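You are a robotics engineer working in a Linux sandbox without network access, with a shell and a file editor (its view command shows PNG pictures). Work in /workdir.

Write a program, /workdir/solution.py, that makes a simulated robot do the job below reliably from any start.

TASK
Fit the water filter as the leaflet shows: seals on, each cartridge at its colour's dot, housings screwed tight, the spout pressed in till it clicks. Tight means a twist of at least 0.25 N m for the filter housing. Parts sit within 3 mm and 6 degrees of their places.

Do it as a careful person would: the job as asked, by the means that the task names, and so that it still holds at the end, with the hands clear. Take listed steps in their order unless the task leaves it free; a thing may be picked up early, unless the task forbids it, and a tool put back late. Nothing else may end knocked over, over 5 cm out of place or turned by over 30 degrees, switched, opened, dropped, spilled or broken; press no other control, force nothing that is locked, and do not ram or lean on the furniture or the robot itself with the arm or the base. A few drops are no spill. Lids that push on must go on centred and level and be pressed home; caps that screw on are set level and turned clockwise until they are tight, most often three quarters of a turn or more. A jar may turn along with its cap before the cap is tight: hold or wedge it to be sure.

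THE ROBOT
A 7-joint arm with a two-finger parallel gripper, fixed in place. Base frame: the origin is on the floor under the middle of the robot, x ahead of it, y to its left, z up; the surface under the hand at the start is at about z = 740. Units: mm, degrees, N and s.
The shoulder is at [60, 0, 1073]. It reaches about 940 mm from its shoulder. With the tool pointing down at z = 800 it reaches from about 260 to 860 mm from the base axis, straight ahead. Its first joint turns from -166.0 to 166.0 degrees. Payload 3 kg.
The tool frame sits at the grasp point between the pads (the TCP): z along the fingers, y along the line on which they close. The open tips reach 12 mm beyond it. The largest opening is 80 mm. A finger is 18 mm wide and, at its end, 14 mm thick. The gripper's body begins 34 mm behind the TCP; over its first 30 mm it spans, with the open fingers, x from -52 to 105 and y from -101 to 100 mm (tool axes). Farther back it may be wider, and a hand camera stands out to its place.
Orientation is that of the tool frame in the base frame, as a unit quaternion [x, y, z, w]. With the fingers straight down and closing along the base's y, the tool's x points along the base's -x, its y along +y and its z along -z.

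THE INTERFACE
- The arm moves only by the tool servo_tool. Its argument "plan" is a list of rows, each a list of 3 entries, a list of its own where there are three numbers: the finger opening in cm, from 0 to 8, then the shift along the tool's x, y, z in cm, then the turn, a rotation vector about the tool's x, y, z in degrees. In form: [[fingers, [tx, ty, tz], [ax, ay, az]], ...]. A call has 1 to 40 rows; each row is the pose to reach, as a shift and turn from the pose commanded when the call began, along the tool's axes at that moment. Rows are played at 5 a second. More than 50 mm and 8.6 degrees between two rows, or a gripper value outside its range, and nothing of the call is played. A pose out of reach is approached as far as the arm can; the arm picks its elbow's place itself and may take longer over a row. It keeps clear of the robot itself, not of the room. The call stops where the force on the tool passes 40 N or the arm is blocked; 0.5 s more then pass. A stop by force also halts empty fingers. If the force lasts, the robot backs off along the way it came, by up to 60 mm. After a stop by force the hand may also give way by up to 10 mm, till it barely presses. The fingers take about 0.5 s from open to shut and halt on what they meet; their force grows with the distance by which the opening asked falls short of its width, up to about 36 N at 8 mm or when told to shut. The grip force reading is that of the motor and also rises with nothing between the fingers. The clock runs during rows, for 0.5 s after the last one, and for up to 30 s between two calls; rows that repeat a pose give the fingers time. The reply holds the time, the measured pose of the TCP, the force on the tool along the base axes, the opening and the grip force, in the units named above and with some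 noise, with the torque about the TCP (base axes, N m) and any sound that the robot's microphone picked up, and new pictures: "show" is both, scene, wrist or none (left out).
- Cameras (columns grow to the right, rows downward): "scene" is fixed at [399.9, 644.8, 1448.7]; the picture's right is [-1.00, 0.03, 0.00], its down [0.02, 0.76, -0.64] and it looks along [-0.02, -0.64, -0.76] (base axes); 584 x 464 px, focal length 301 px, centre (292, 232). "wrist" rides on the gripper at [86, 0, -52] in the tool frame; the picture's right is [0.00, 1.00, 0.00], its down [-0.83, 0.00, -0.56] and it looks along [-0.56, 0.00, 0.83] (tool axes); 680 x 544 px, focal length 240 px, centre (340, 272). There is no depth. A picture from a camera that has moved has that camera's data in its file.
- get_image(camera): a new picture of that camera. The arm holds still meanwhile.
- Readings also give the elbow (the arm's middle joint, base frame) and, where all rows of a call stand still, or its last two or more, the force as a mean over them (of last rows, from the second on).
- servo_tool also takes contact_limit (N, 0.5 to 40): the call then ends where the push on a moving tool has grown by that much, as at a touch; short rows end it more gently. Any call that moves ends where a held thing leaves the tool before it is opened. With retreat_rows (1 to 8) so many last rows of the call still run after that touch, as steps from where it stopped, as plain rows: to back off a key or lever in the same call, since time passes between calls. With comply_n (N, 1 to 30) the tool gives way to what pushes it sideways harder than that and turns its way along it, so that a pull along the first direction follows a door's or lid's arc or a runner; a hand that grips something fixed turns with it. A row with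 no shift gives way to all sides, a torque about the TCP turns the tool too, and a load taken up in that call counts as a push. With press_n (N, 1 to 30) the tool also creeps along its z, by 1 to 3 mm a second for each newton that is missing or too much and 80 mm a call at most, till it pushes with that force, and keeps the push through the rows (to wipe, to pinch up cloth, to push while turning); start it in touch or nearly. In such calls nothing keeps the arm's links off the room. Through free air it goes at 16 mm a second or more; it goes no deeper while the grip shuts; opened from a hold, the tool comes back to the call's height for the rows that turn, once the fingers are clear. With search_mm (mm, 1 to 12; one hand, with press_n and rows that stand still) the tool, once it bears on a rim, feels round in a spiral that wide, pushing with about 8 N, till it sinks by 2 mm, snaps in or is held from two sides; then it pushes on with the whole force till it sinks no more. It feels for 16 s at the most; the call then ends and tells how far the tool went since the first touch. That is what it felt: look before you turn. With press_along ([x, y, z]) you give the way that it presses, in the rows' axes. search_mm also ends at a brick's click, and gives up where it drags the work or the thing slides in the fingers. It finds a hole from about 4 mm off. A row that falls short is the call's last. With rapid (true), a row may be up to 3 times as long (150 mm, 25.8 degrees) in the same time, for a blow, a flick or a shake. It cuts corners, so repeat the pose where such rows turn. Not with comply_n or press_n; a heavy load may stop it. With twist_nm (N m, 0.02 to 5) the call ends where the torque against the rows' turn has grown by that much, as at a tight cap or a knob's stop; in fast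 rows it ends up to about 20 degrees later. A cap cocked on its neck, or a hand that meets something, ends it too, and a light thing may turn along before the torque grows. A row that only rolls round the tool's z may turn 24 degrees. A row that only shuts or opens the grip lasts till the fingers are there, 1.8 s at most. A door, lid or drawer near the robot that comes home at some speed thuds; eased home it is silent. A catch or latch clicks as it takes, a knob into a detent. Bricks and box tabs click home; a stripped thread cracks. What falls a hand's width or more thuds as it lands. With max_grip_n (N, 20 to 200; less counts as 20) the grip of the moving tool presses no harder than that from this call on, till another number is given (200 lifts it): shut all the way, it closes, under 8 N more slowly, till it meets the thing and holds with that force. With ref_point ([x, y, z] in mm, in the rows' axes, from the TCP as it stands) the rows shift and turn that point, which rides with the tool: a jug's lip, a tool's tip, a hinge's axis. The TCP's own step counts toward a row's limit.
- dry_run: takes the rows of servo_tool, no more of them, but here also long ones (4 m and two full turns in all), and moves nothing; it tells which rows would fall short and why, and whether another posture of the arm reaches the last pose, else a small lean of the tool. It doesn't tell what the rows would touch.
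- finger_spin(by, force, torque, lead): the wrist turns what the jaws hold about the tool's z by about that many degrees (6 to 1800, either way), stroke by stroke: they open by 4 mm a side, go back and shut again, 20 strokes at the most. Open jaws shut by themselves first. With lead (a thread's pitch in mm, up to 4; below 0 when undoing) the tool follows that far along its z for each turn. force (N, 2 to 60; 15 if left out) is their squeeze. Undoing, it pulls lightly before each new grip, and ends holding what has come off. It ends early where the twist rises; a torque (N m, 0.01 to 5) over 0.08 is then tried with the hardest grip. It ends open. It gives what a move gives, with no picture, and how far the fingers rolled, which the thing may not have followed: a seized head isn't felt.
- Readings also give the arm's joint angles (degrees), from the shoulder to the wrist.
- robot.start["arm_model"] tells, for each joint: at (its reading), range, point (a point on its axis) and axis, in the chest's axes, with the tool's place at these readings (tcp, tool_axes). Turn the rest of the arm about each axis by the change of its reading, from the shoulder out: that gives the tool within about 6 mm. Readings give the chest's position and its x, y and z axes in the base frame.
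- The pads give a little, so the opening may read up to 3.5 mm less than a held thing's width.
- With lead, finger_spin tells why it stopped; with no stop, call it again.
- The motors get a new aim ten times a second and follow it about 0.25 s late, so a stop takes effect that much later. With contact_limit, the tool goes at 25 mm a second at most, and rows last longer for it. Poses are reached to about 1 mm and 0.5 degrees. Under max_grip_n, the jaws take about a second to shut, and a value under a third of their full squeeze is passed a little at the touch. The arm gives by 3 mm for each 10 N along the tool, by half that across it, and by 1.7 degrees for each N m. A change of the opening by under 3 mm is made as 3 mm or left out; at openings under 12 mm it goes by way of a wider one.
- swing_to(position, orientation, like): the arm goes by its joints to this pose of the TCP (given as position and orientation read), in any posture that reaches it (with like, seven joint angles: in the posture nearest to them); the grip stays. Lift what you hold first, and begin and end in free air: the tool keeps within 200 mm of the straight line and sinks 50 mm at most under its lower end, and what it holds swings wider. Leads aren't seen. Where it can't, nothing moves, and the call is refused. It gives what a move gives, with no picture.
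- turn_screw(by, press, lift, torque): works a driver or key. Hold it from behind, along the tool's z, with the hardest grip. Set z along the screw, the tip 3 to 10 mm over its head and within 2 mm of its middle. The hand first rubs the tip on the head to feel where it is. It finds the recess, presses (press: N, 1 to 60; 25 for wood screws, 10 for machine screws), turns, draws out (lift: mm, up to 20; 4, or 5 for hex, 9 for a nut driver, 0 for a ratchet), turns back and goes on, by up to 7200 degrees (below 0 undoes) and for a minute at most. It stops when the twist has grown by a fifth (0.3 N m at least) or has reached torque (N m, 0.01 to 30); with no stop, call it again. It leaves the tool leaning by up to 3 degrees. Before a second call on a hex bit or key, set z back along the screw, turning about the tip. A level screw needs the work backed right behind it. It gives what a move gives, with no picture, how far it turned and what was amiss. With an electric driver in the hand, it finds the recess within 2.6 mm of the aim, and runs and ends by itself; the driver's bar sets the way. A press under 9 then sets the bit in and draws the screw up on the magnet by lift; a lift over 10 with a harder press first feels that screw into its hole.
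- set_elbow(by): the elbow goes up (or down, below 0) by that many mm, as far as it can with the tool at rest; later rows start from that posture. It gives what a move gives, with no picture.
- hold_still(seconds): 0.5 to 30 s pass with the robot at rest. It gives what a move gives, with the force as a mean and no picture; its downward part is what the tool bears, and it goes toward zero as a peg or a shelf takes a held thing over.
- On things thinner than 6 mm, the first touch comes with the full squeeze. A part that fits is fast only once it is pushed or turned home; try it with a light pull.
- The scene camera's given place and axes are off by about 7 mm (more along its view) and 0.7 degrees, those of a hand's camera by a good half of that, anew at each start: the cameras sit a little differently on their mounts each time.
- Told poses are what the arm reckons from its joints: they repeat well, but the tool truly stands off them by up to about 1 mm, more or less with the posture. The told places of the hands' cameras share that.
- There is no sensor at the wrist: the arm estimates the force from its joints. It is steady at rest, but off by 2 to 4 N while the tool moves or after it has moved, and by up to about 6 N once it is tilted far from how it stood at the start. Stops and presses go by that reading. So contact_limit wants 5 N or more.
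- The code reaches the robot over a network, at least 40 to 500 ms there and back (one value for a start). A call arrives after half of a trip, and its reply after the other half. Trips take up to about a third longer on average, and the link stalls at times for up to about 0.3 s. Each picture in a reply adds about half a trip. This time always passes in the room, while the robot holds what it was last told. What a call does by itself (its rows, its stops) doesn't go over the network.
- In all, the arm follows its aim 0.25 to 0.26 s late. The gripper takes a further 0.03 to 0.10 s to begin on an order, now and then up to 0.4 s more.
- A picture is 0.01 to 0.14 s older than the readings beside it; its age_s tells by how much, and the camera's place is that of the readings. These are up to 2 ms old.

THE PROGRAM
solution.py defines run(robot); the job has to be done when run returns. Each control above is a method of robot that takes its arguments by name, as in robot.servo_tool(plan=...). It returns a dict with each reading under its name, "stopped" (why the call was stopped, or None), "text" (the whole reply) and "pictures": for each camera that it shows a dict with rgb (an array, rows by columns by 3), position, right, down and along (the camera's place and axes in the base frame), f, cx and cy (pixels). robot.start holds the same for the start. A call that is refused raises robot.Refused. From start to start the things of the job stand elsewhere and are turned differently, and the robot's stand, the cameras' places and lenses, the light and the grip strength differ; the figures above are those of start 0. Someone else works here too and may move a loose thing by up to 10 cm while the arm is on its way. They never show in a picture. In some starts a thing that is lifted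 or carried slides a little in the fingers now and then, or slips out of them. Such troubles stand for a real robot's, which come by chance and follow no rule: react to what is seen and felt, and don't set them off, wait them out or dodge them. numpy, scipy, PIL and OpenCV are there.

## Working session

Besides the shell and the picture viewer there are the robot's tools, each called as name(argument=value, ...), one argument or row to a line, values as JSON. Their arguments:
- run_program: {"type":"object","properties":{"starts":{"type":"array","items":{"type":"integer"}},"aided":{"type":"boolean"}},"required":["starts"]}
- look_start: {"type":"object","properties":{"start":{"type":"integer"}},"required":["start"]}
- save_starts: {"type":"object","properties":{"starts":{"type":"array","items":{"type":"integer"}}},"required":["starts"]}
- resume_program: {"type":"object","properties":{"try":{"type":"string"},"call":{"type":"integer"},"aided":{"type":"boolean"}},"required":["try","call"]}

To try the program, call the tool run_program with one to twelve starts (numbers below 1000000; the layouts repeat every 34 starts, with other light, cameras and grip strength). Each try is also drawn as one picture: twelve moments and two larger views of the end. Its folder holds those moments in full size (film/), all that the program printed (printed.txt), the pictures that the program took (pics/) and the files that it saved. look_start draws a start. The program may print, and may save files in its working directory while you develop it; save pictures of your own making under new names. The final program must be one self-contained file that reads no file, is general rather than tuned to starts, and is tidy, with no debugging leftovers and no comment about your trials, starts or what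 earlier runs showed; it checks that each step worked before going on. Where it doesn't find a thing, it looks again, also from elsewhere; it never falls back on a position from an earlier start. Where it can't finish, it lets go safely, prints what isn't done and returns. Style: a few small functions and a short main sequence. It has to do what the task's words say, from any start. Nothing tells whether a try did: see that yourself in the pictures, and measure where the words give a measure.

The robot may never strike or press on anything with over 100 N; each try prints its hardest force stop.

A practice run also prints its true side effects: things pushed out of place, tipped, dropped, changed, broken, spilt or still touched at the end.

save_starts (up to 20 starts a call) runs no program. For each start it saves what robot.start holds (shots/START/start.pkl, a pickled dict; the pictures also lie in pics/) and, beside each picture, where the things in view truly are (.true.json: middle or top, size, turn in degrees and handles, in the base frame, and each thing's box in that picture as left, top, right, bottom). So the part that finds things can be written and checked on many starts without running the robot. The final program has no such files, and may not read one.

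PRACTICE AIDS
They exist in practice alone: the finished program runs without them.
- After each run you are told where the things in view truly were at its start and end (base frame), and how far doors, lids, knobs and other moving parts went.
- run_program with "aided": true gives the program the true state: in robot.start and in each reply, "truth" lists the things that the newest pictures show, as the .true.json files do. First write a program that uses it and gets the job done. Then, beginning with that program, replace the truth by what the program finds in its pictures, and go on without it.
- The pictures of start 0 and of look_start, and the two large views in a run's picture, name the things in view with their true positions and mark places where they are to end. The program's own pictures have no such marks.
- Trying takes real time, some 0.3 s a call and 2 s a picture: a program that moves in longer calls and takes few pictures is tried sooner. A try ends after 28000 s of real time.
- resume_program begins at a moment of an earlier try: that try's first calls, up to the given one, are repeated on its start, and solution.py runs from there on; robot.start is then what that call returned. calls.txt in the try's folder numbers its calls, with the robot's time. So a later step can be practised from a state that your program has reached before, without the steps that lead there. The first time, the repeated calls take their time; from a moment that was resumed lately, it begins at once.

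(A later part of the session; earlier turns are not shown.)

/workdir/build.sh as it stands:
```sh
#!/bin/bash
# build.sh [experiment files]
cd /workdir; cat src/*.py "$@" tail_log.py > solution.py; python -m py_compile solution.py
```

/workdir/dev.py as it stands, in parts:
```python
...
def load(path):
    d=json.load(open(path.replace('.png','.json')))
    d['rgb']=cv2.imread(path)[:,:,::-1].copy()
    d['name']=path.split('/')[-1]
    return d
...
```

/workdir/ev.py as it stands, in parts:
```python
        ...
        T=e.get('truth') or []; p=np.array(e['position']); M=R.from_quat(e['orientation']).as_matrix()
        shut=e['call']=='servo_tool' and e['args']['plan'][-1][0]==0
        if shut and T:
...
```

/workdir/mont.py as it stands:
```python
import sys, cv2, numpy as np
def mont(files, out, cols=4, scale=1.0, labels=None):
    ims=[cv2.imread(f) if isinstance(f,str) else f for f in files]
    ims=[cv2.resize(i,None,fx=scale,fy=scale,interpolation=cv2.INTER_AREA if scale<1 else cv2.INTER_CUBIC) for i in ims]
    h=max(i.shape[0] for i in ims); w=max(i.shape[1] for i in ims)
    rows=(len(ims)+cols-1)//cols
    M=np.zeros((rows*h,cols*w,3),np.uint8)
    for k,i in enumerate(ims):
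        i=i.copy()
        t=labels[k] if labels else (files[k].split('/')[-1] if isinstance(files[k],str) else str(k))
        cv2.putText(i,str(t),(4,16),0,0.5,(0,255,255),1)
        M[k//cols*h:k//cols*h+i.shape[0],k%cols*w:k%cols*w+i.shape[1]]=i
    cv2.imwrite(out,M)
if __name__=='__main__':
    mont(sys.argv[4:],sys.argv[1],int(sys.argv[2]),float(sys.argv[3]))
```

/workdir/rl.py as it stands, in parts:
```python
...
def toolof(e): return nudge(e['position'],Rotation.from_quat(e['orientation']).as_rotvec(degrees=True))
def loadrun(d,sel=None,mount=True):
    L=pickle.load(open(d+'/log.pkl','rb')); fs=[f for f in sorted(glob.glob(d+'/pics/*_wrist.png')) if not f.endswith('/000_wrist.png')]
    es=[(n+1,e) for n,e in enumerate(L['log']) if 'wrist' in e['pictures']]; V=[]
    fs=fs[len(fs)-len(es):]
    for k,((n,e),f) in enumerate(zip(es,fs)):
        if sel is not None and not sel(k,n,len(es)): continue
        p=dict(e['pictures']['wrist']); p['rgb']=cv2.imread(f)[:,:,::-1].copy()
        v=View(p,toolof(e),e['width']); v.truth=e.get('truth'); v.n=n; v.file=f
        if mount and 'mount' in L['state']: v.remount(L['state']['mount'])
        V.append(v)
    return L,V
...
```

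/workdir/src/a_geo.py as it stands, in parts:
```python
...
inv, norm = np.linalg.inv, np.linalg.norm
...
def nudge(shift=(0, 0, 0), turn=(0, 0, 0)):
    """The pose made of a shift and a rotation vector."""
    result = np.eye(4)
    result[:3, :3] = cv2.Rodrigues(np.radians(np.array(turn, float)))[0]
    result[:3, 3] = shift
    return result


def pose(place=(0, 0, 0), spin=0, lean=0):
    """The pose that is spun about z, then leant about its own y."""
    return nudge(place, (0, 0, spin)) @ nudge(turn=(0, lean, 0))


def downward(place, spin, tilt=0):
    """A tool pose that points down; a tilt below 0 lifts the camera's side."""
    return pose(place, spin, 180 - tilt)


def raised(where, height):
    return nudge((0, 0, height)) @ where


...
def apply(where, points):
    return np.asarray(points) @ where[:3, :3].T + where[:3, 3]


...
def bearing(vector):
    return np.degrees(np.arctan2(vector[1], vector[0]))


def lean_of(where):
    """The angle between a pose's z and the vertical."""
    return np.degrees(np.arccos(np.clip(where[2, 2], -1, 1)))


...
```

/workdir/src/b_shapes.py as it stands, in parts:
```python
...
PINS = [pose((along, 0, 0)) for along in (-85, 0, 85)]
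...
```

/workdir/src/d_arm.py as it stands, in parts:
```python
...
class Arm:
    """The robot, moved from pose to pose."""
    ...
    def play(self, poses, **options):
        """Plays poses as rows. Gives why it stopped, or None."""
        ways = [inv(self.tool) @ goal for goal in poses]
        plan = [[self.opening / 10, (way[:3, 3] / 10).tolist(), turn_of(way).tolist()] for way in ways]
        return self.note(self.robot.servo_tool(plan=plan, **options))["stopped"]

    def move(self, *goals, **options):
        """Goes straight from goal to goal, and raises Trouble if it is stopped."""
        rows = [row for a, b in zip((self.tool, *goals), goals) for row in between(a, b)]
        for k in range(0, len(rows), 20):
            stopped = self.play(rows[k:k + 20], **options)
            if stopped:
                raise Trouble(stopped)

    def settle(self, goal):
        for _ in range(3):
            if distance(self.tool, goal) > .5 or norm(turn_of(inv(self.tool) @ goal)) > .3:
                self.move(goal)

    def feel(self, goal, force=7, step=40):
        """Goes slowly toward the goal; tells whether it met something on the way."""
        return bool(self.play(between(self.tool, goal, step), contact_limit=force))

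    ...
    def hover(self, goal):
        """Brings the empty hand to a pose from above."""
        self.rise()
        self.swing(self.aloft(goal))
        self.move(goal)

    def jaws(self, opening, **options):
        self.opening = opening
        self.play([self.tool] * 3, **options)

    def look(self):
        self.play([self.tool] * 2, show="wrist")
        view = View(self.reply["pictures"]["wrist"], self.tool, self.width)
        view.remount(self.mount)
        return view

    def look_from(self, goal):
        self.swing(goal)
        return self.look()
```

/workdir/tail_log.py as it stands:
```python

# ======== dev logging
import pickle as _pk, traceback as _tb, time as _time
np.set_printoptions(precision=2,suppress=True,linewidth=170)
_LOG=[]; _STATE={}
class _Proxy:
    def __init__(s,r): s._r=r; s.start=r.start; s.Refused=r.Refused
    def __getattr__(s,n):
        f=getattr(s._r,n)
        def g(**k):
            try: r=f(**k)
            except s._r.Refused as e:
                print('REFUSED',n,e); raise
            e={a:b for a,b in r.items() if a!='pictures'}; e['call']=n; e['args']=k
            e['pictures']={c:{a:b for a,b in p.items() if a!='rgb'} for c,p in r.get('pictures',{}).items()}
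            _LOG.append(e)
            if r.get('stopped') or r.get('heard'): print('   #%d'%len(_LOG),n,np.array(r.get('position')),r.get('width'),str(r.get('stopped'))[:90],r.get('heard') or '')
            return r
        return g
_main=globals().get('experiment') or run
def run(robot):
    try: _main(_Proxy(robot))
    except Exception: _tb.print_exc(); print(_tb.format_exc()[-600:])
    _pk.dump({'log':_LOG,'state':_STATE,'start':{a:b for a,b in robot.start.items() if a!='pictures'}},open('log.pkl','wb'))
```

```bash
cd /workdir && cat > t22.py <<'EOF'
from rl import *
for d in sorted(glob.glob('runs/01[67]_start*')):
    L=pickle.load(open(d+'/log.pkl','rb')); H=L['state']['head']; log=L['log']
    for n,e in enumerate(log):
        if e['call']=='servo_tool' and e['args']['plan'][-1][0]==1.2:
            out=''
            for k in (n-1,n,n+1,n+2):
                f=log[k]; tool=toolof(f); T=[t for t in f['truth'] if t['name'].endswith('seal')]
                t=min(T,key=lambda t:norm(np.array(t['centre'])-toolof(log[n-1])[:3,3]))
                pin=min([H@p for p in PINS],key=lambda p:norm((p[:3,3]-toolof(log[n-1])[:3,3])[:2]))
                o=toolof(log[n-1])[:3,3]-pin[:3,3]; ax=pose(pin[:3,3],bearing(o))
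                out+=' | tcp%s w%.1f ring%s t%d'%(apply(inv(ax),tool[:3,3]).round(1),f['width'],apply(inv(ax),t['centre']).round(1),t['tilt']) if k!=n+1 else ''
            print(d[5:],n+1,'lean',round(180-lean_of(toolof(log[n-1]))),out.replace('  ',' '))
EOF
python t22.py
```

```text
016_start0 47 lean 0  | tcp[24.7 0. 57.7] w5.4 ring[ 0.3 1.4 52. ] t0 | tcp[27.6 -0.4 57.6] w11.5 ring[ 0.3 1.4 32. ] t0 | tcp[ 26.9 -0.4 132.4] w79.6 ring[ 0.3 1.4 32. ] t0
016_start0 48 lean 0  | tcp[27.6 0. 57.6] w11.5 ring[ 0.3 1.4 32. ] t0 | tcp[27.4 -0.5 82.2] w11.5 ring[ 0.3 1.4 32. ] t0 | tcp[ 26.8 -0.2 132.3] w79.6 ring[ 0.3 1.4 32. ] t0
016_start0 69 lean 5  | tcp[24.6 -0. 58.2] w5.8 ring[ 0.6 -0.5 53. ] t0 | tcp[27.6 -0.2 58.4] w11.5 ring[-0.1 0.7 32. ] t0 | tcp[ 27.4  4.3 133.1] w79.9 ring[-0.1 0.7 32. ] t0
016_start0 70 lean 5  | tcp[27.6 0. 58.4] w11.5 ring[-0.1 0.7 32. ] t0 | tcp[27.9 0.8 83. ] w11.5 ring[-0.1 0.7 32. ] t0 | tcp[ 27.6  4.5 132.9] w79.9 ring[-0.1 0.7 32. ] t0
016_start0 91 lean 0  | tcp[25.  0. 57.6] w5.8 ring[ 0.7 -0.2 52. ] t0 | tcp[27.8 0.3 57.5] w11.5 ring[-0.3 -0.2 32. ] t0 | tcp[ 28.1  0.2 132.4] w79.9 ring[-0.3 -0.2 32. ] t0
016_start0 92 lean 0  | tcp[27.8 0. 57.5] w11.5 ring[-0.3 -0.2 32. ] t0 | tcp[27.9 0.2 82.8] w11.5 ring[-0.3 -0.2 32. ] t0 | tcp[ 28.1 -0.1 132.2] w79.9 ring[-0.3 -0.2 32. ] t0
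016_start4 46 lean 5  | tcp[25.  0. 59.5] w5.6 ring[ 1.9 -1.1 54. ] t1 | tcp[27.8 0.3 59.5] w11.6 ring[-0.3 0.9 32. ] t0 | tcp[ 28.7 -5. 134. ] w79.5 ring[-0.3 0.9 32. ] t0
016_start4 47 lean 5  | tcp[27.8 -0. 59.5] w11.6 ring[-0.3 0.9 32. ] t0 | tcp[28.6 -0.4 83.6] w11.6 ring[-0.3 0.9 32. ] t0 | tcp[ 28.7 -4.8 133.8] w79.5 ring[-0.3 0.9 32. ] t0
016_start4 66 lean 5  | tcp[24.8 -0. 59.4] w5.3 ring[-0.3 -0.2 54. ] t0 | tcp[28. -0.3 59.6] w12.2 ring[ 0.4 -0.9 32. ] t0 | tcp[ 28.2  4.2 133.7] w79.9 ring[ 0.4 -0.9 32. ] t0
016_start4 67 lean 5  | tcp[28.  0. 59.6] w12.2 ring[ 0.4 -0.9 32. ] t0 | tcp[28.  0.7 84.2] w12.5 ring[ 0.4 -0.9 32. ] t0 | tcp[ 28.1  4.4 133.8] w79.9 ring[ 0.4 -0.9 32. ] t0
016_start4 85 lean 5  | tcp[24.4 0. 59.6] w5.6 ring[-0.2 -0.3 54. ] t0 | tcp[27.3 0.1 59.9] w11.6 ring[ 0.5 0.5 32. ] t0 | tcp[ 27.4 -4. 134.3] w79.9 ring[ 0.5 0.5 32. ] t0
016_start4 86 lean 5  | tcp[27.3 0. 59.9] w11.6 ring[ 0.5 0.5 32. ] t0 | tcp[27.3 0. 84.7] w11.6 ring[ 0.5 0.5 32. ] t0 | tcp[ 27.4 -4.2 134.3] w79.9 ring[ 0.5 0.5 32. ] t0
017_start0 49 lean 0  | tcp[24.7 0. 57.6] w5.4 ring[ 0.3 0.4 52. ] t0 | tcp[27.  0.8 58.3] w12.2 ring[ 0.3 1.4 53. ] t0 | tcp[ 27.4 -0.1 132.5] w79.9 ring[-33.7  0.2 127. ] t0
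017_start0 50 lean 0  | tcp[27.  0. 58.3] w12.2 ring[ 0.3 1.4 53. ] t0 | tcp[27.2 -1.6 81.9] w12.2 ring[-0.7 -0.6 77. ] t0 | tcp[ 27.4 -0.9 132.5] w79.9 ring[-33.7  1.2 127. ] t0
017_start1 46 lean 0  | tcp[24.7 0. 57.8] w5.6 ring[ 0.5 -0.6 52. ] t0 | tcp[27.8 0.8 57.9] w11.8 ring[-1.5 -0.6 32. ] t0 | tcp[ 27.8  0.9 130. ] w79.7 ring[-1.5 -0.6 32. ] t0
017_start1 47 lean 1  | tcp[27.8 0. 57.9] w11.8 ring[-1.5 -0.5 32. ] t0 | tcp[27.7 0. 78.5] w11.6 ring[-1.5 -0.5 32. ] t0 | tcp[ 27.9 -0.1 129.6] w79.7 ring[-1.5 -0.5 32. ] t0
017_start1 67 lean 5  | tcp[23.7 0. 58.9] w5.6 ring[-1.5 0.6 53. ] t0 | tcp[27.1 0.6 58.6] w11.6 ring[-0.5 -0.4 32. ] t0 | tcp[ 27.  -3.7 133.4] w79.9 ring[-0.5 -0.4 32. ] t0
017_start1 68 lean 5  | tcp[27.1 0. 58.6] w11.6 ring[-0.5 -0.4 32. ] t0 | tcp[27.3 -0.6 83.2] w11.6 ring[-0.5 -0.4 32. ] t0 | tcp[ 27.1 -4.4 133.1] w79.9 ring[-0.5 -0.4 32. ] t0
017_start1 93 lean 0  | tcp[25. -0. 58.] w5.6 ring[ 1.4 0.6 52. ] t0 | tcp[27.8 0.3 58.2] w11.6 ring[ 1.1 1.6 32. ] t0 | tcp[ 28.2  0.5 133.3] w79.8 ring[ 1.1 1.6 32. ] t0
017_start1 94 lean 0  | tcp[27.9 0. 58.2] w11.6 ring[ 1.2 1.6 32. ] t0 | tcp[27.7 -0.8 82.7] w11.6 ring[ 1.2 1.6 32. ] t0 | tcp[ 28.  -0.1 133.1] w79.8 ring[ 1.2 1.6 32. ] t0
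017_start2 46 lean 10  | tcp[25. -0. 59.8] w5.6 ring[ 1.5 0.7 54. ] t0 | tcp[26.5 0.8 60.5] w12.3 ring[ 0.1 0.7 32. ] t0 | tcp[ 26.6 -9.1 132.5] w80.1 ring[ 0.1 0.7 32. ] t0
017_start2 47 lean 10  | tcp[26.5 0. 60.5] w12.3 ring[ 0.1 0.7 32. ] t0 | tcp[25.4 -1.5 84.9] w11.2 ring[ 0.1 0.7 32. ] t0 | tcp[ 26.2 -9.8 134.1] w80.1 ring[ 0.1 0.7 32. ] t0
017_start2 71 lean 5  | tcp[24.3 0. 59.3] w5.6 ring[ 0.8 -1.4 53. ] t1 | tcp[27.5 0. 59.6] w11.8 ring[ 0.1 0.7 32. ] t0 | tcp[ 26.7  4.6 134.4] w79.8 ring[ 0.1 0.7 32. ] t0
017_start2 72 lean 5  | tcp[27.5 0. 59.6] w11.8 ring[ 0.1 0.7 32. ] t0 | tcp[27.2 0.1 84. ] w11.8 ring[ 0.1 0.7 32. ] t0 | tcp[ 26.7  4.6 134.3] w79.8 ring[ 0.1 0.7 32. ] t0
017_start2 93 lean 10  | tcp[24.5 0. 59.9] w5.6 ring[ 0.9 -0.3 53. ] t0 | tcp[28.2 -0.1 60. ] w11.5 ring[-0.5 0.1 32. ] t0 | tcp[ 27.7  8.9 133. ] w79.5 ring[-0.5 0.1 32. ] t0
017_start2 94 lean 10  | tcp[28.2 0. 60. ] w11.5 ring[-0.5 0.1 32. ] t0 | tcp[28.1 0.4 83.7] w11.5 ring[-0.5 0.1 32. ] t0 | tcp[ 28.3  8.6 133.5] w79.5 ring[-0.5 0.1 32. ] t0
017_start3 43 lean 18  | tcp[26.5 0. 57.9] w5.8 ring[ 1.  1.1 53. ] t2 | tcp[29.3 0.3 57.7] w11.6 ring[ 1.  1.1 41. ] t20 | tcp[ 42.  -8.4 130.8] w79.6 ring[ 1.  1.1 41. ] t20
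017_start3 44 lean 18  | tcp[29.3 0. 57.7] w11.6 ring[ 1.  1.1 41. ] t20 | tcp[29.5 0.1 81.7] w11.6 ring[ 1.  1.1 41. ] t20 | tcp[ 41.9 -8.9 130.7] w79.6 ring[ 1.  1.1 41. ] t20
017_start3 68 lean 10  | tcp[25.5 0. 59.3] w5.4 ring[ 2.1 -0.5 53. ] t0 | tcp[28.7 0. 59.3] w11.6 ring[-0.6 0.3 32. ] t0 | tcp[ 28.1  8.4 133.8] w79.9 ring[-0.6 0.3 32. ] t0
017_start3 69 lean 10  | tcp[28.7 0. 59.3] w11.6 ring[-0.6 0.3 32. ] t0 | tcp[28.3 0.3 83.8] w11.6 ring[-0.6 0.3 32. ] t0 | tcp[ 28.1  8.4 133.7] w79.9 ring[-0.6 0.3 32. ] t0
017_start3 94 lean 10  | tcp[25.5 0. 59.2] w5.4 ring[ 2.1 -0.5 53. ] t0 | tcp[28. -0.5 59.3] w11.6 ring[-0.1 -0.6 32. ] t0 | tcp[ 27.7  8.3 133.1] w79.6 ring[-0.1 -0.6 32. ] t0
017_start3 95 lean 10  | tcp[28.1 0. 59.3] w11.6 ring[-0.1 -0.6 32. ] t0 | tcp[27.7 0.5 84.5] w11.6 ring[-0.1 -0.6 32. ] t0 | tcp[ 27.6  8.8 133. ] w79.6 ring[-0.1 -0.6 32. ] t0
017_start5 48 lean 0  | tcp[24.9 0. 57.5] w5.8 ring[ 0.7 -1.2 51. ] t0 | tcp[27.1 0.1 57.6] w11.9 ring[-1.5 -1.6 39. ] t13 | tcp[ 28.  1.1 132.8] w80.1 ring[-1.5 -1.6 39. ] t13
017_start5 49 lean 0  | tcp[27.1 0. 57.6] w11.9 ring[-1.5 -1.6 39. ] t13 | tcp[27.7 0.3 81.9] w11.7 ring[-1.5 -1.6 39. ] t13 | tcp[ 28.  0.8 132.7] w80.1 ring[-1.5 -1.6 39. ] t13
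017_start5 70 lean 5  | tcp[24.7 0. 58.1] w5.4 ring[-0.1 0.2 51. ] t4 | tcp[27.1 -0.4 58. ] w12.6 ring[-1.1 -1.8 32. ] t0 | tcp[ 26.9 -4.9 132.4] w80.1 ring[-1.1 -1.8 32. ] t0
017_start5 71 lean 5  | tcp[27.1 0. 58. ] w12.6 ring[-1.1 -1.8 32. ] t0 | tcp[27.7 0.3 82.4] w12.6 ring[-1.1 -1.8 32. ] t0 | tcp[ 27.  -4.5 132.2] w80.1 ring[-1.1 -1.8 32. ] t0
017_start5 95 lean 10  | tcp[24.6 0. 58.7] w5.6 ring[ 0.8 1. 53. ] t0 | tcp[27.5 0.1 58.8] w11.6 ring[ 0.5 2. 40. ] t15 | tcp[ 28.3 -8.6 133.2] w80.1 ring[ 0.5 2. 40. ] t15
017_start5 96 lean 10  | tcp[27.5 0. 58.8] w11.6 ring[ 0.5 1.9 40. ] t15 | tcp[27.2 -0.2 83.1] w11.6 ring[ 0.5 1.9 40. ] t15 | tcp[ 28.3 -8.5 133. ] w80.1 ring[ 0.5 1.9 40. ] t15
017_start6 51 lean 10  | tcp[24.6 0. 59.7] w5.8 ring[ 0.9 -1. 54. ] t0 | tcp[27.6 -0.1 59.8] w11.5 ring[-1.1 0. 32. ] t0 | tcp[ 28.1  8.9 133.1] w79.6 ring[-1.1 0. 32. ] t0
017_start6 52 lean 10  | tcp[27.6 0. 59.8] w11.5 ring[-1.1 0. 32. ] t0 | tcp[27.7 0.5 84.2] w11.5 ring[-1.1 0. 32. ] t0 | tcp[ 27.9  8.9 133.6] w79.6 ring[-1.1 0. 32. ] t0
017_start6 75 lean 0  | tcp[25.5 0. 58.7] w5.4 ring[ 1.8 0.5 53. ] t0 | tcp[28.  0.5 58.4] w12.6 ring[ 0.6 1.2 53. ] t0 | tcp[ 27.5  0.3 132.5] w79.6 ring[81.5 19.9 32. ] t0
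017_start6 76 lean 0  | tcp[28. -0. 58.4] w12.6 ring[ 0.7 1.2 53. ] t0 | tcp[28.1 -0.2 83.2] w12.6 ring[ 0.9 0.2 78. ] t0 | tcp[ 27.8 -0.5 132.7] w79.6 ring[81.8 18.5 32. ] t0
017_start6 96 lean 10  | tcp[24.2 0. 59.8] w5.8 ring[ 0.5 1.3 54. ] t0 | tcp[27.7 -0.3 60.1] w11.5 ring[-0.4 0.9 40. ] t18 | tcp[ 26.8 -9.3 133.3] w79.6 ring[-0.4 0.9 40. ] t18
017_start6 97 lean 10  | tcp[27.7 -0. 60.1] w11.5 ring[-0.4 0.8 40. ] t18 | tcp[27.4 0.1 85. ] w11.5 ring[-0.4 0.8 40. ] t18 | tcp[ 26.6 -8.7 133.5] w79.6 ring[-0.4 0.8 40. ] t18
017_start7 47 lean 5  | tcp[24.6 0. 59. ] w5.5 ring[ 0.9 -0.5 54. ] t1 | tcp[27.6 0.5 59. ] w11.3 ring[-0.1 -1.5 32. ] t0 | tcp[ 27.8  4.4 133.2] w80.0 ring[-0.1 -1.5 32. ] t0
017_start7 48 lean 5  | tcp[27.6 0. 59. ] w11.3 ring[-0.1 -1.5 32. ] t0 | tcp[28. -0.7 83.9] w11.3 ring[-0.1 -1.5 32. ] t0 | tcp[ 27.5  4.2 133.9] w80.0 ring[-0.1 -1.5 32. ] t0
017_start7 70 lean 5  | tcp[24.  0. 59.2] w5.5 ring[ 0.1 0.6 53. ] t0 | tcp[27.2 -0.2 59.1] w11.7 ring[-0.9 0.6 32. ] t0 | tcp[ 27.  -4.7 133.8] w79.6 ring[-0.9 0.6 32. ] t0
017_start7 71 lean 5  | tcp[27.2 0. 59.1] w11.7 ring[-0.9 0.6 32. ] t0 | tcp[27.7 0.5 83.7] w11.3 ring[-0.9 0.6 32. ] t0 | tcp[ 27.4 -4.8 134.3] w79.6 ring[-0.9 0.6 32. ] t0
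017_start7 96 lean 10  | tcp[23.8 0. 59.7] w5.5 ring[-0.1 0.7 53. ] t0 | tcp[27.4 -0.1 60. ] w11.7 ring[-0.8 -0.5 40. ] t17 | tcp[ 26.8 -8.4 133.7] w79.6 ring[-0.8 -0.5 40. ] t17
017_start7 97 lean 10  | tcp[27.4 0. 60. ] w11.7 ring[-0.8 -0.5 40. ] t17 | tcp[27.  0.5 83.9] w11.7 ring[-0.8 -0.5 40. ] t17 | tcp[ 26.9 -8.3 133.6] w79.6 ring[-0.8 -0.5 40. ] t17
017_start8 45 lean 0  | tcp[25.3 0. 58.2] w5.8 ring[ 0.7 0. 53. ] t0 | tcp[27.5 -0.7 58.5] w11.5 ring[-0.6 0.7 32. ] t0 | tcp[ 28.4 -0.2 133.5] w79.9 ring[-0.6 0.7 32. ] t0
017_start8 46 lean 0  | tcp[27.6 0. 58.5] w11.5 ring[-0.6 0.7 32. ] t0 | tcp[27.7 -0.2 83.1] w11.5 ring[-0.6 0.7 32. ] t0 | tcp[ 28.2  0.7 133.3] w79.9 ring[-0.6 0.7 32. ] t0
017_start8 68 lean 0  | tcp[25.1 0. 58.1] w5.4 ring[ 1.4 -0.8 52. ] t0 | tcp[27.2 -0.7 58.2] w11.5 ring[-0.6 0.2 32. ] t0 | tcp[ 27.8 -0.2 132.5] w79.9 ring[-0.6 0.2 32. ] t0
017_start8 69 lean 0  | tcp[27.2 0. 58.2] w11.5 ring[-0.6 0.2 32. ] t0 | tcp[27.9 0.4 82.7] w11.5 ring[-0.6 0.2 32. ] t0 | tcp[ 27.9  0.5 132.4] w79.9 ring[-0.6 0.2 32. ] t0
017_start8 93 lean 1  | tcp[25.1 -0. 58.1] w5.8 ring[ 0.5 -0.6 52. ] t0 | tcp[28.2 0. 58.3] w11.5 ring[-1.4 -1.1 32. ] t0 | tcp[ 28.7  0.7 132.8] w79.9 ring[-1.4 -1.1 32. ] t0
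017_start8 94 lean 1  | tcp[28.2 0. 58.3] w11.5 ring[-1.4 -1.1 32. ] t0 | tcp[28.5 0.4 82.8] w11.5 ring[-1.4 -1.1 32. ] t0 | tcp[ 28.7  0.7 132.7] w79.9 ring[-1.4 -1.1 32. ] t0
```

```bash
cd /workdir && cat > t20.py <<'EOF'
from rl import *
ims=[]
L,V=loadrun('runs/017_start0',lambda k,n,N:36<n<53); print([v.n for v in V])
for v in V[-3:]: ims.append(cv2.resize(np.clip(v.rgb[250:470,150:450,::-1]*1.6,0,255).astype(np.uint8),None,fx=2,fy=2,interpolation=cv2.INTER_CUBIC))
L,V=loadrun('runs/017_start5',lambda k,n,N:n in range(49,54) or n in range(96,101)); print([v.n for v in V])
for v in V: ims.append(cv2.resize(np.clip(v.rgb[150:370,190:490,::-1]*1.2,0,255).astype(np.uint8),None,fx=2,fy=2,interpolation=cv2.INTER_CUBIC))
ims.append(cv2.resize(np.clip(V[0].rgb[335:408,390:490,::-1]*2,0,255).astype(np.uint8),None,fx=6,fy=6,interpolation=cv2.INTER_CUBIC))
mont(ims,'v/a.png',3,1)
EOF
python t20.py
```

```text
[40, 43, 52]
[51, 98]
```

View /workdir/v/a.png

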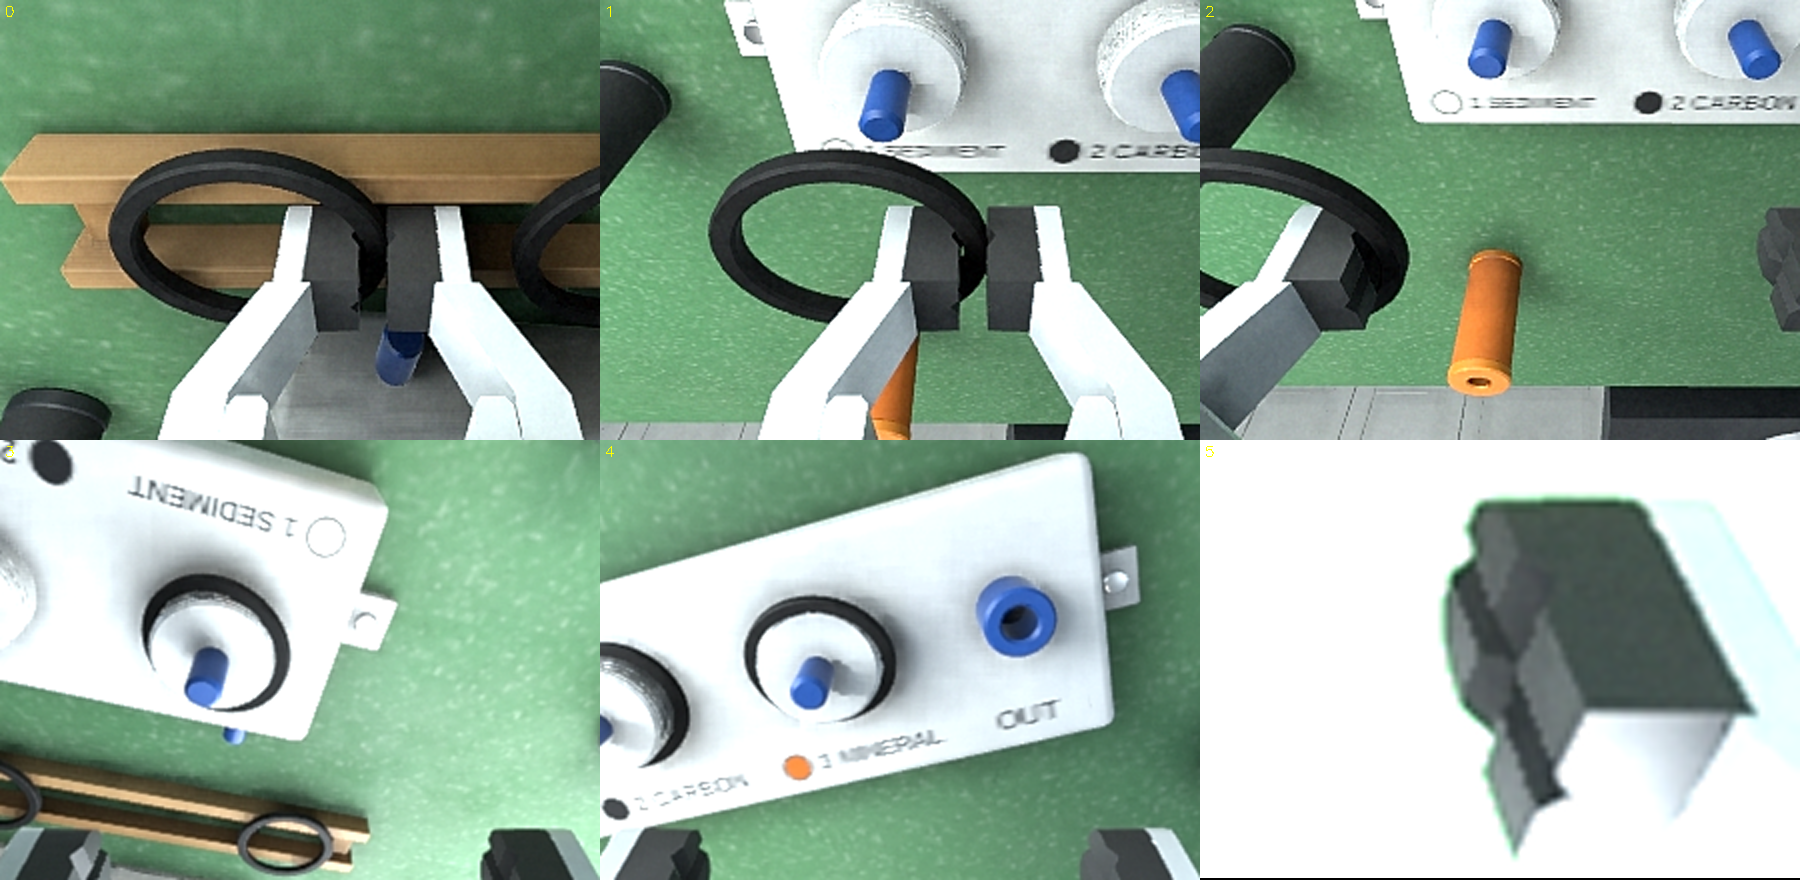

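```bash
cd /workdir && ls *.py | tr '\n' ' '; for r in 005 006 007 008; do echo "== $r"; awk '/^def (run|experiment)/{f=1} f' runs/${r}_start0/solution.py | head -32 | cut -c1-170; done
```

```text
ba.py cs.py cs2.py dev.py ev.py geo1.py geo2.py geo3.py lay.py lib0.py mont.py recal.py rl.py solution.py t1.py t10.py t11.py t12.py t13.py t14.py t2.py t20.py t21.py t22.py t3.py t4.py t5.py t6.py t7.py t8.py t9.py tail_log.py x_survey.py == 005
def run(robot):
    a=Arm(robot)
    a.move([600,200,1000],down(0),show='wrist')
    for yaw in (0,45,90,135,180,135,90,0,-45,-90):
        R=down(yaw)
        a.move(np.array([640,210,920])+R@[-20,0,0],R,show='wrist')
    a.move([640,210,920],down(0))
    for y in (290,210,130,70):
        a.move([640,y,830],down(0),show='wrist')
    a.move([640,130,920],down(0))
    # low views of the head
    for t,al in (([640,130,785],[1,0,-.8]),([640,210,785],[1,0,-.6])):
        p,R=cam_pose(t,170,al,[1,0,1]); print(robot.dry_run(plan=[[8,list(a.R.T@(p-a.p)/10),list(Rot.from_matrix(a.R.T@R).as_rotvec(degrees=True))]])['text'])
        a.move(p,R,show='wrist')
    a.move([500,210,950],down(0))
    for g in (6,4,2,0.5,0):
        a.grip=g
        a.move([500,210,950],down(0)); a.move([500,210,950],down(0),show='wrist')
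    a.grip=8
    a.move([423,302,860],down(0),show='wrist')
    a.move([423,302,950],down(0))
    a.move([690,-10,950],down(0),show='wrist')
    a.move([720,0,930],down(0),show='wrist')
    a.move([740,20,950],down(60),show='wrist')
    a.move([740,20,950],down(-50),show='wrist')
    a.move([650,-150,950],down(0),show='wrist')
    a.move([633,-200,850],down(0),show='wrist')
    a.move([633,-190,850],down(-90),show='wrist')
    a.move([633,-220,850],down(90),show='wrist')
    pickle.dump(LOG,open('log.pkl','wb'))
== 006
def run(robot):
    a=Arm(robot)
    a.move([400,420,1200],down(0))
    for R in (frame([0,-.64,-.76],[-1,0,0]),):
        pass
    a.move([400,400,1250],frame([0,.3,-1],[-1,0,0]),show='scene')
    a.move([400,400,1230],frame([0,.76,-.64],[-1,0,0]),show='scene')
    a.move([400,400,1230],frame([0,.76,-.64],[0,-1,-1]),show='scene')
    a.move([400,400,1230],frame([0,.76,-.64],[-1,0,0]))
    a.move([400,400,1230],frame([0,.76,-.64],[0,1,1]),show='scene')
    a.move([400,400,1230],frame([0,.76,-.64],[-1,0,0]))
    a.move([500,250,1000],down(0))
    # seal across its outer diameter
    a.go([739,247,800],down(9),grip=6.4,show='wrist')
    a.go([739,247,761],down(9),show='wrist')
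    for g in (5.6,5.3,5.0,4.7):
        a.jaws(g,show='wrist'); a.truth('seal')
    a.move([739,247,830],show='wrist'); a.truth('seal')
    a.jaws(4.0,show='wrist'); a.truth('seal')
== 007
def run(robot):
    a=Arm(robot)
    a.move([500,150,900],down(0),grip=1.4)
    T=np.array([500,150,770.])
    for k in range(4): a.move(T,down(0))
    print('still rows')
    for k in range(2): a.jaws(1.4)
    print('half gain')
    for k in range(4): a.move(a.p+(T-a.p)*.5,hold=2)
    for dz in (1,1,1,-1,-1,-1): a.move(a.p+[dz*.5,0,0])
    a.move([500,150,740],step=2,contact_limit=6)
    a.jaws(1.4)
    a.move([500,150,850])
    # wall grip
    R=down(9); c=np.array([739,247.3,0]); y=R[:,1]
    p=c+y*24
    a.go(p+[0,0,800],R,grip=2.0,show='wrist')
    a.move(p+[0,0,760],R,step=8,show='wrist')
    a.jaws(0,max_grip_n=20,show='wrist'); a.truth('seal')
    a.move(p+[0,0,840],show='wrist'); a.truth('seal')
    R=down(0); p=np.array([637.7,190,0])+R[:,1]*24
    a.go(p+[0,0,825],R,show='wrist'); a.truth('seal')
== 008
def run(robot):
    a=Arm(robot,0)
    R=down(0); p=np.array([637.7,190,0])+R[:,1]*23.6
    a.move(p+[0,0,808],R,step=8,show='wrist'); a.truth('seal')
    a.move(p+[0,0,790],R,step=2,contact_limit=6,show='wrist'); a.truth('seal')
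    a.move(a.p+[0,0,1])
    a.jaws(1.2,show='wrist'); a.truth('seal')
    a.move(a.p+[0,0,50],show='wrist'); a.truth('seal')
    a.move([596,398,900],grip=6)
    a.go([596,398,830],R,show='wrist')
    a.move([596,398,795],R,step=8)
    a.jaws(0,max_grip_n=20,show='wrist'); a.truth('black c')
    a.move([596,398,900],show='wrist'); a.truth('black c')
    a.move([637.7,190,900])
    a.go([637.7,190,866],show='wrist'); a.truth('black c')
    a.move([637.7,190,835],R,step=2,contact_limit=8,show='wrist'); a.truth('black c')
    a.move([637.7,190,835],R,step=2,contact_limit=15,show='wrist'); a.truth('black c')
    a.jaws(6)
    a.move(a.p+[0,0,60],show='wrist'); a.truth('black c')
```

```bash
cd /workdir && tail -14 runs/006_start0/printed.txt | cut -c1-200; python - <<'EOF'
import glob,cv2,numpy as np
from mont import mont
fs=sorted(glob.glob('runs/006_start0/pics/*_wrist.png'))[-6:]
mont([cv2.resize(cv2.convertScaleAbs(cv2.imread(f)[250:470,190:490],alpha=1.5),None,fx=1.5,fy=1.5,interpolation=cv2.INTER_CUBIC) for f in fs],'v/a.png',3,1)
EOF
```

```text
   T black seal [727.0, 327.0, 754.0] [54.0, 54.0, 4.0] -81.0 0
   T black seal [739.0, 248.0, 754.0] [54.0, 54.0, 4.0] -81.0 0
   T black seal [751.0, 169.0, 754.0] [54.0, 54.0, 4.0] -81.0 0
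   T seal rest [739.0, 248.0, 746.0] [250.0, 38.0, 12.0] -81.0 0
->[739. 247. 830.] 32.6 [739.3 246.3 830. ] F [2.4, 0.1, 0.0] M [0.01, 0.17, -0.1] w 46.4 0.0  
   T black seal [727.0, 327.0, 754.0] [54.0, 54.0, 4.0] -81.0 0
   T black seal [740.0, 247.0, 754.0] [54.0, 54.0, 4.0] -83.0 0
   T black seal [751.0, 169.0, 754.0] [54.0, 54.0, 4.0] -81.0 0
   T seal rest [739.0, 248.0, 746.0] [250.0, 38.0, 12.0] -81.0 0
jaws 4.0 34.0 [739.3 246.3 830.1] F [2.3, 0.0, -0.1] M [0.02, 0.16, -0.11] w 39.6 0.1  ['mean force: [2.32, -0.02, -0.04]']
   T black seal [727.0, 327.0, 754.0] [54.0, 54.0, 4.0] -81.0 0
   T black seal [740.0, 247.0, 754.0] [54.0, 54.0, 4.0] -83.0 0
   T black seal [751.0, 169.0, 754.0] [54.0, 54.0, 4.0] -81.0 0
   T seal rest [739.0, 248.0, 746.0] [250.0, 38.0, 12.0] -81.0 0
```

View /workdir/v/a.png

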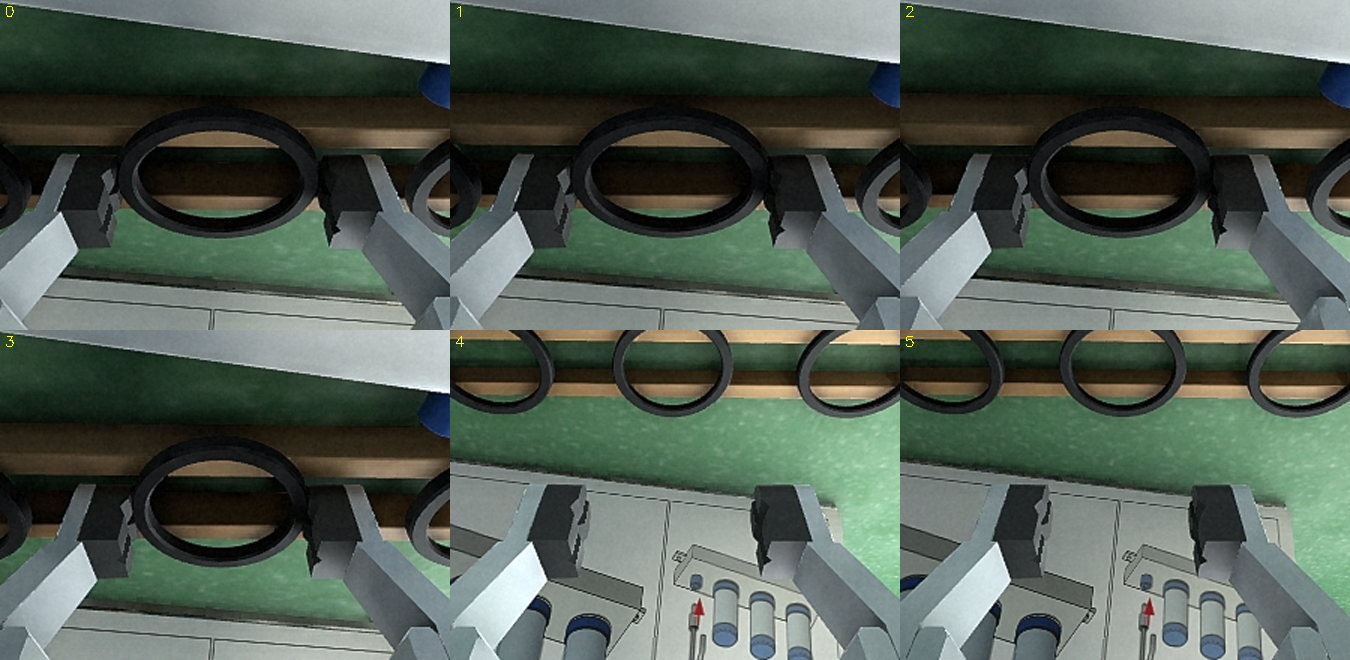

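```bash
cd /workdir && python - <<'EOF'
s=open('tail_log.py').read()
s=s.replace('''_LOG=[]; _STATE={}
''','''_LOG=[]; _STATE={}
import builtins as _bi
def print(*a,**k):
    with open('dbg.txt','a') as f: _bi.print(*a,file=f)
    if not str(a[0]).startswith((' ','[','calib')): _bi.print(*[str(x)[-300:] for x in a])
''')
s=s.replace("except Exception: _tb.print_exc(); print(_tb.format_exc()[-600:])","except Exception: print('CRASH',_tb.format_exc())")
open('tail_log.py','w').write(s)
EOF
cat > x_stick.py <<'EOF'

def experiment(robot):
    arm = Arm(robot)
    def seals(): return [t for t in arm.reply['truth'] if t['name'].endswith('seal')]
    arm.look_from(downward((680, 220, 1000), 0))
    rest = [t for t in arm.reply['truth'] if t['name'].endswith('rest')][0]
    c0 = np.array(rest['centre'], float)
    def ring(): return min(seals(), key=lambda t: norm(np.array(t['centre'])[:2] - c0[:2]))
    spin = rest['yaw'] + 90
    arm.opening = 20
    arm.hover(pose(ring()['centre'], spin) @ nudge((0, 24.5, 0)) @ downward((0, 0, 60), 0))
    arm.look()
    for cycle, (d, tilt) in product(range(7), [(6, 0), (8, 0), (9.5, 0), (6, 10), (8, 10), (4, 0)]):
        c = np.array(ring()['centre'], float); c[2] = 754
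        c[:2] += 0
        tool = pose(c, spin) @ nudge((0, 24.5, 0)) @ downward((0, 0, d), 0, tilt)
        arm.opening = 20
        arm.move(raised(tool, 15)); arm.feel(tool); arm.settle(tool)
        arm.jaws(0, max_grip_n=20); w = arm.width
        arm.play([raised(tool, 10), raised(tool, 20)] + [raised(tool, 20)] * 10)
        r1 = ring()
        back = nudge((*(c0[:2] - c[:2]).clip(-1, 1), 2.5)) @ tool
        arm.play([raised(tool, 10), back, back])
        arm.jaws(12)
        arm.play([raised(back, 8), raised(back, 16)])
        r2 = ring()
        print('  cyc', d, tilt, 'w', w, 'lifted', r1['centre'][2] - 754, r1['tilt'], 'after', r2['centre'][2] - 754, r2['tilt'])
        if r2['centre'][2] > 760:
            arm.look()
            arm.move(back)
            for k, (name, act) in enumerate([('reclose', lambda: (arm.jaws(0), arm.jaws(12))), ('wide', lambda: arm.jaws(20)), ('down', lambda: arm.feel(raised(tool, -2.5))), ('up', lambda: None)]):
                act()
                arm.move(raised(back, 16)); print('  remedy', name, ring()['centre'][2] - 754)
                if ring()['centre'][2] < 760: break
                arm.move(back)
            else: return
EOF
./build.sh x_stick.py
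```

```text
(no output)
```

run_program(
  starts=[0,6,8],
  aided=true,
)

```text
start 0: the program ran to its end; ended at 568 s after 430 calls; force stops 1, the hardest at 40 N; side effects: none; picture: runs/018_start0/film.png
truly, at the start (base frame, mm): black seal middle [727.0, 327.0, 754.0], turned -81.0 degrees; white cartridge middle [641.0, 460.0, 775.0], turned 84.0 degrees; black seal middle [739.0, 247.0, 754.0], turned -81.0 degrees; black cartridge middle [596.0, 398.0, 775.0], turned 103.0 degrees; black seal middle [751.0, 168.0, 754.0], turned -81.0 degrees; orange cartridge middle [423.0, 302.0, 775.0], turned -91.0 degrees; filter housing middle [455.0, -57.0, 767.0], turned 119.0 degrees; filter housing middle [633.0, -210.0, 767.0], turned -90.0 degrees; filter housing middle [710.0, -90.0, 767.0], turned -6.0 degrees; spout middle [774.0, 0.0, 818.0], turned 1.0 degrees
truly, at the end (base frame, mm): black seal middle [725.0, 328.0, 754.0], turned -96.0 degrees; white cartridge middle [641.0, 460.0, 775.0], turned 84.0 degrees; black seal middle [735.0, 248.0, 753.0], turned -88.0 degrees; black cartridge middle [596.0, 398.0, 775.0], turned 103.0 degrees; black seal middle [712.0, 169.0, 754.0], turned -97.0 degrees; orange cartridge middle [423.0, 302.0, 775.0], turned -91.0 degrees; filter housing middle [455.0, -57.0, 767.0], turned 119.0 degrees; filter housing middle [710.0, -90.0, 767.0], turned -6.0 degrees; spout middle [774.0, 0.0, 818.0], turned 1.0 degrees; seal rest middle [714.0, 248.0, 746.0], turned -96.0 degrees; leaflet middle [927.0, 157.0, 873.0], turned -92.0 degrees

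start 6: the program ran to its end; ended at 669 s after 421 calls; force stops 4, the hardest at 40 N; side effects: none; picture: runs/018_start6/film.png
truly, at the start (base frame, mm): black seal middle [757.0, 302.0, 754.0], turned -102.0 degrees; white cartridge middle [584.0, 498.0, 775.0], turned -155.0 degrees; black seal middle [740.0, 223.0, 754.0], turned -102.0 degrees; black cartridge middle [650.0, 447.0, 775.0], turned 179.0 degrees; black seal middle [724.0, 145.0, 754.0], turned -102.0 degrees; orange cartridge middle [575.0, 337.0, 775.0], turned 25.0 degrees; filter housing middle [557.0, -144.0, 767.0], turned -14.0 degrees; filter housing middle [676.0, -221.0, 767.0], turned 76.0 degrees; filter housing middle [688.0, -94.0, 790.0], turned -92.0 degrees; spout middle [752.0, -34.0, 818.0], turned 11.0 degrees
truly, at the end (base frame, mm): black seal middle [747.0, 318.0, 754.0], turned -101.0 degrees; white cartridge middle [584.0, 498.0, 775.0], turned -155.0 degrees; black seal middle [742.0, 225.0, 754.0], turned -19.0 degrees; black cartridge middle [650.0, 447.0, 775.0], turned 179.0 degrees; black seal middle [713.0, 161.0, 754.0], turned -102.0 degrees; orange cartridge middle [575.0, 337.0, 775.0], turned 25.0 degrees; filter housing middle [557.0, -144.0, 767.0], turned -14.0 degrees; filter housing middle [676.0, -221.0, 767.0], turned 76.0 degrees; filter housing middle [688.0, -94.0, 790.0], turned -92.0 degrees; spout middle [752.0, -34.0, 818.0], turned 11.0 degrees; seal rest middle [731.0, 244.0, 746.0], turned -102.0 degrees; leaflet middle [917.0, 176.0, 873.0], turned -92.0 degrees; spout stand middle [747.0, -5.0, 754.0], turned -79.0 degrees

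start 8: the program ran to its end; ended at 168 s after 127 calls; force stops 1, the hardest at 42 N; side effects: wf seal0 is still touched; picture: runs/018_start8/film.png
truly, at the start (base frame, mm): black seal middle [748.0, 299.0, 754.0], turned -97.0 degrees; white cartridge middle [542.0, 508.0, 775.0], turned 145.0 degrees; black seal middle [739.0, 220.0, 754.0], turned -97.0 degrees; black cartridge middle [620.0, 422.0, 775.0], turned -149.0 degrees; black seal middle [730.0, 140.0, 754.0], turned -97.0 degrees; orange cartridge middle [456.0, 389.0, 775.0], turned 96.0 degrees; filter housing middle [568.0, -56.0, 767.0], turned -149.0 degrees; filter housing middle [575.0, -205.0, 767.0], turned -78.0 degrees; filter housing middle [764.0, -182.0, 767.0], turned 93.0 degrees; spout middle [751.0, -15.0, 818.0], turned 12.0 degrees
truly, at the end (base frame, mm): black seal middle [748.0, 295.0, 755.0], turned -99.0 degrees; white cartridge middle [542.0, 508.0, 775.0], turned 145.0 degrees; black seal middle [741.0, 223.0, 754.0], turned -102.0 degrees; black cartridge middle [620.0, 422.0, 775.0], turned -149.0 degrees; black seal middle [728.0, 116.0, 754.0], turned -100.0 degrees; orange cartridge middle [456.0, 389.0, 775.0], turned 96.0 degrees; filter housing middle [568.0, -56.0, 767.0], turned -149.0 degrees; filter housing middle [575.0, -205.0, 767.0], turned -78.0 degrees; filter housing middle [764.0, -182.0, 767.0], turned 93.0 degrees; spout middle [751.0, -15.0, 818.0], turned 12.0 degrees; seal rest middle [736.0, 198.0, 746.0], turned -97.0 degrees; leaflet middle [928.0, 161.0, 873.0], turned -91.0 degrees; spout stand middle [745.0, 14.0, 754.0], turned -78.0 degrees
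CRASH py", line 477, in settle
    self.move(goal)
    ~~~~~~~~~^^^^^^
  File "solution.py", line 472, in move
    raise Trouble(stopped)
<run_path>.Trouble: stopped in row 1: the force on the tool passed its limit at 42 N (the readings are from after the stop); the commanded pose is now the measured one
```

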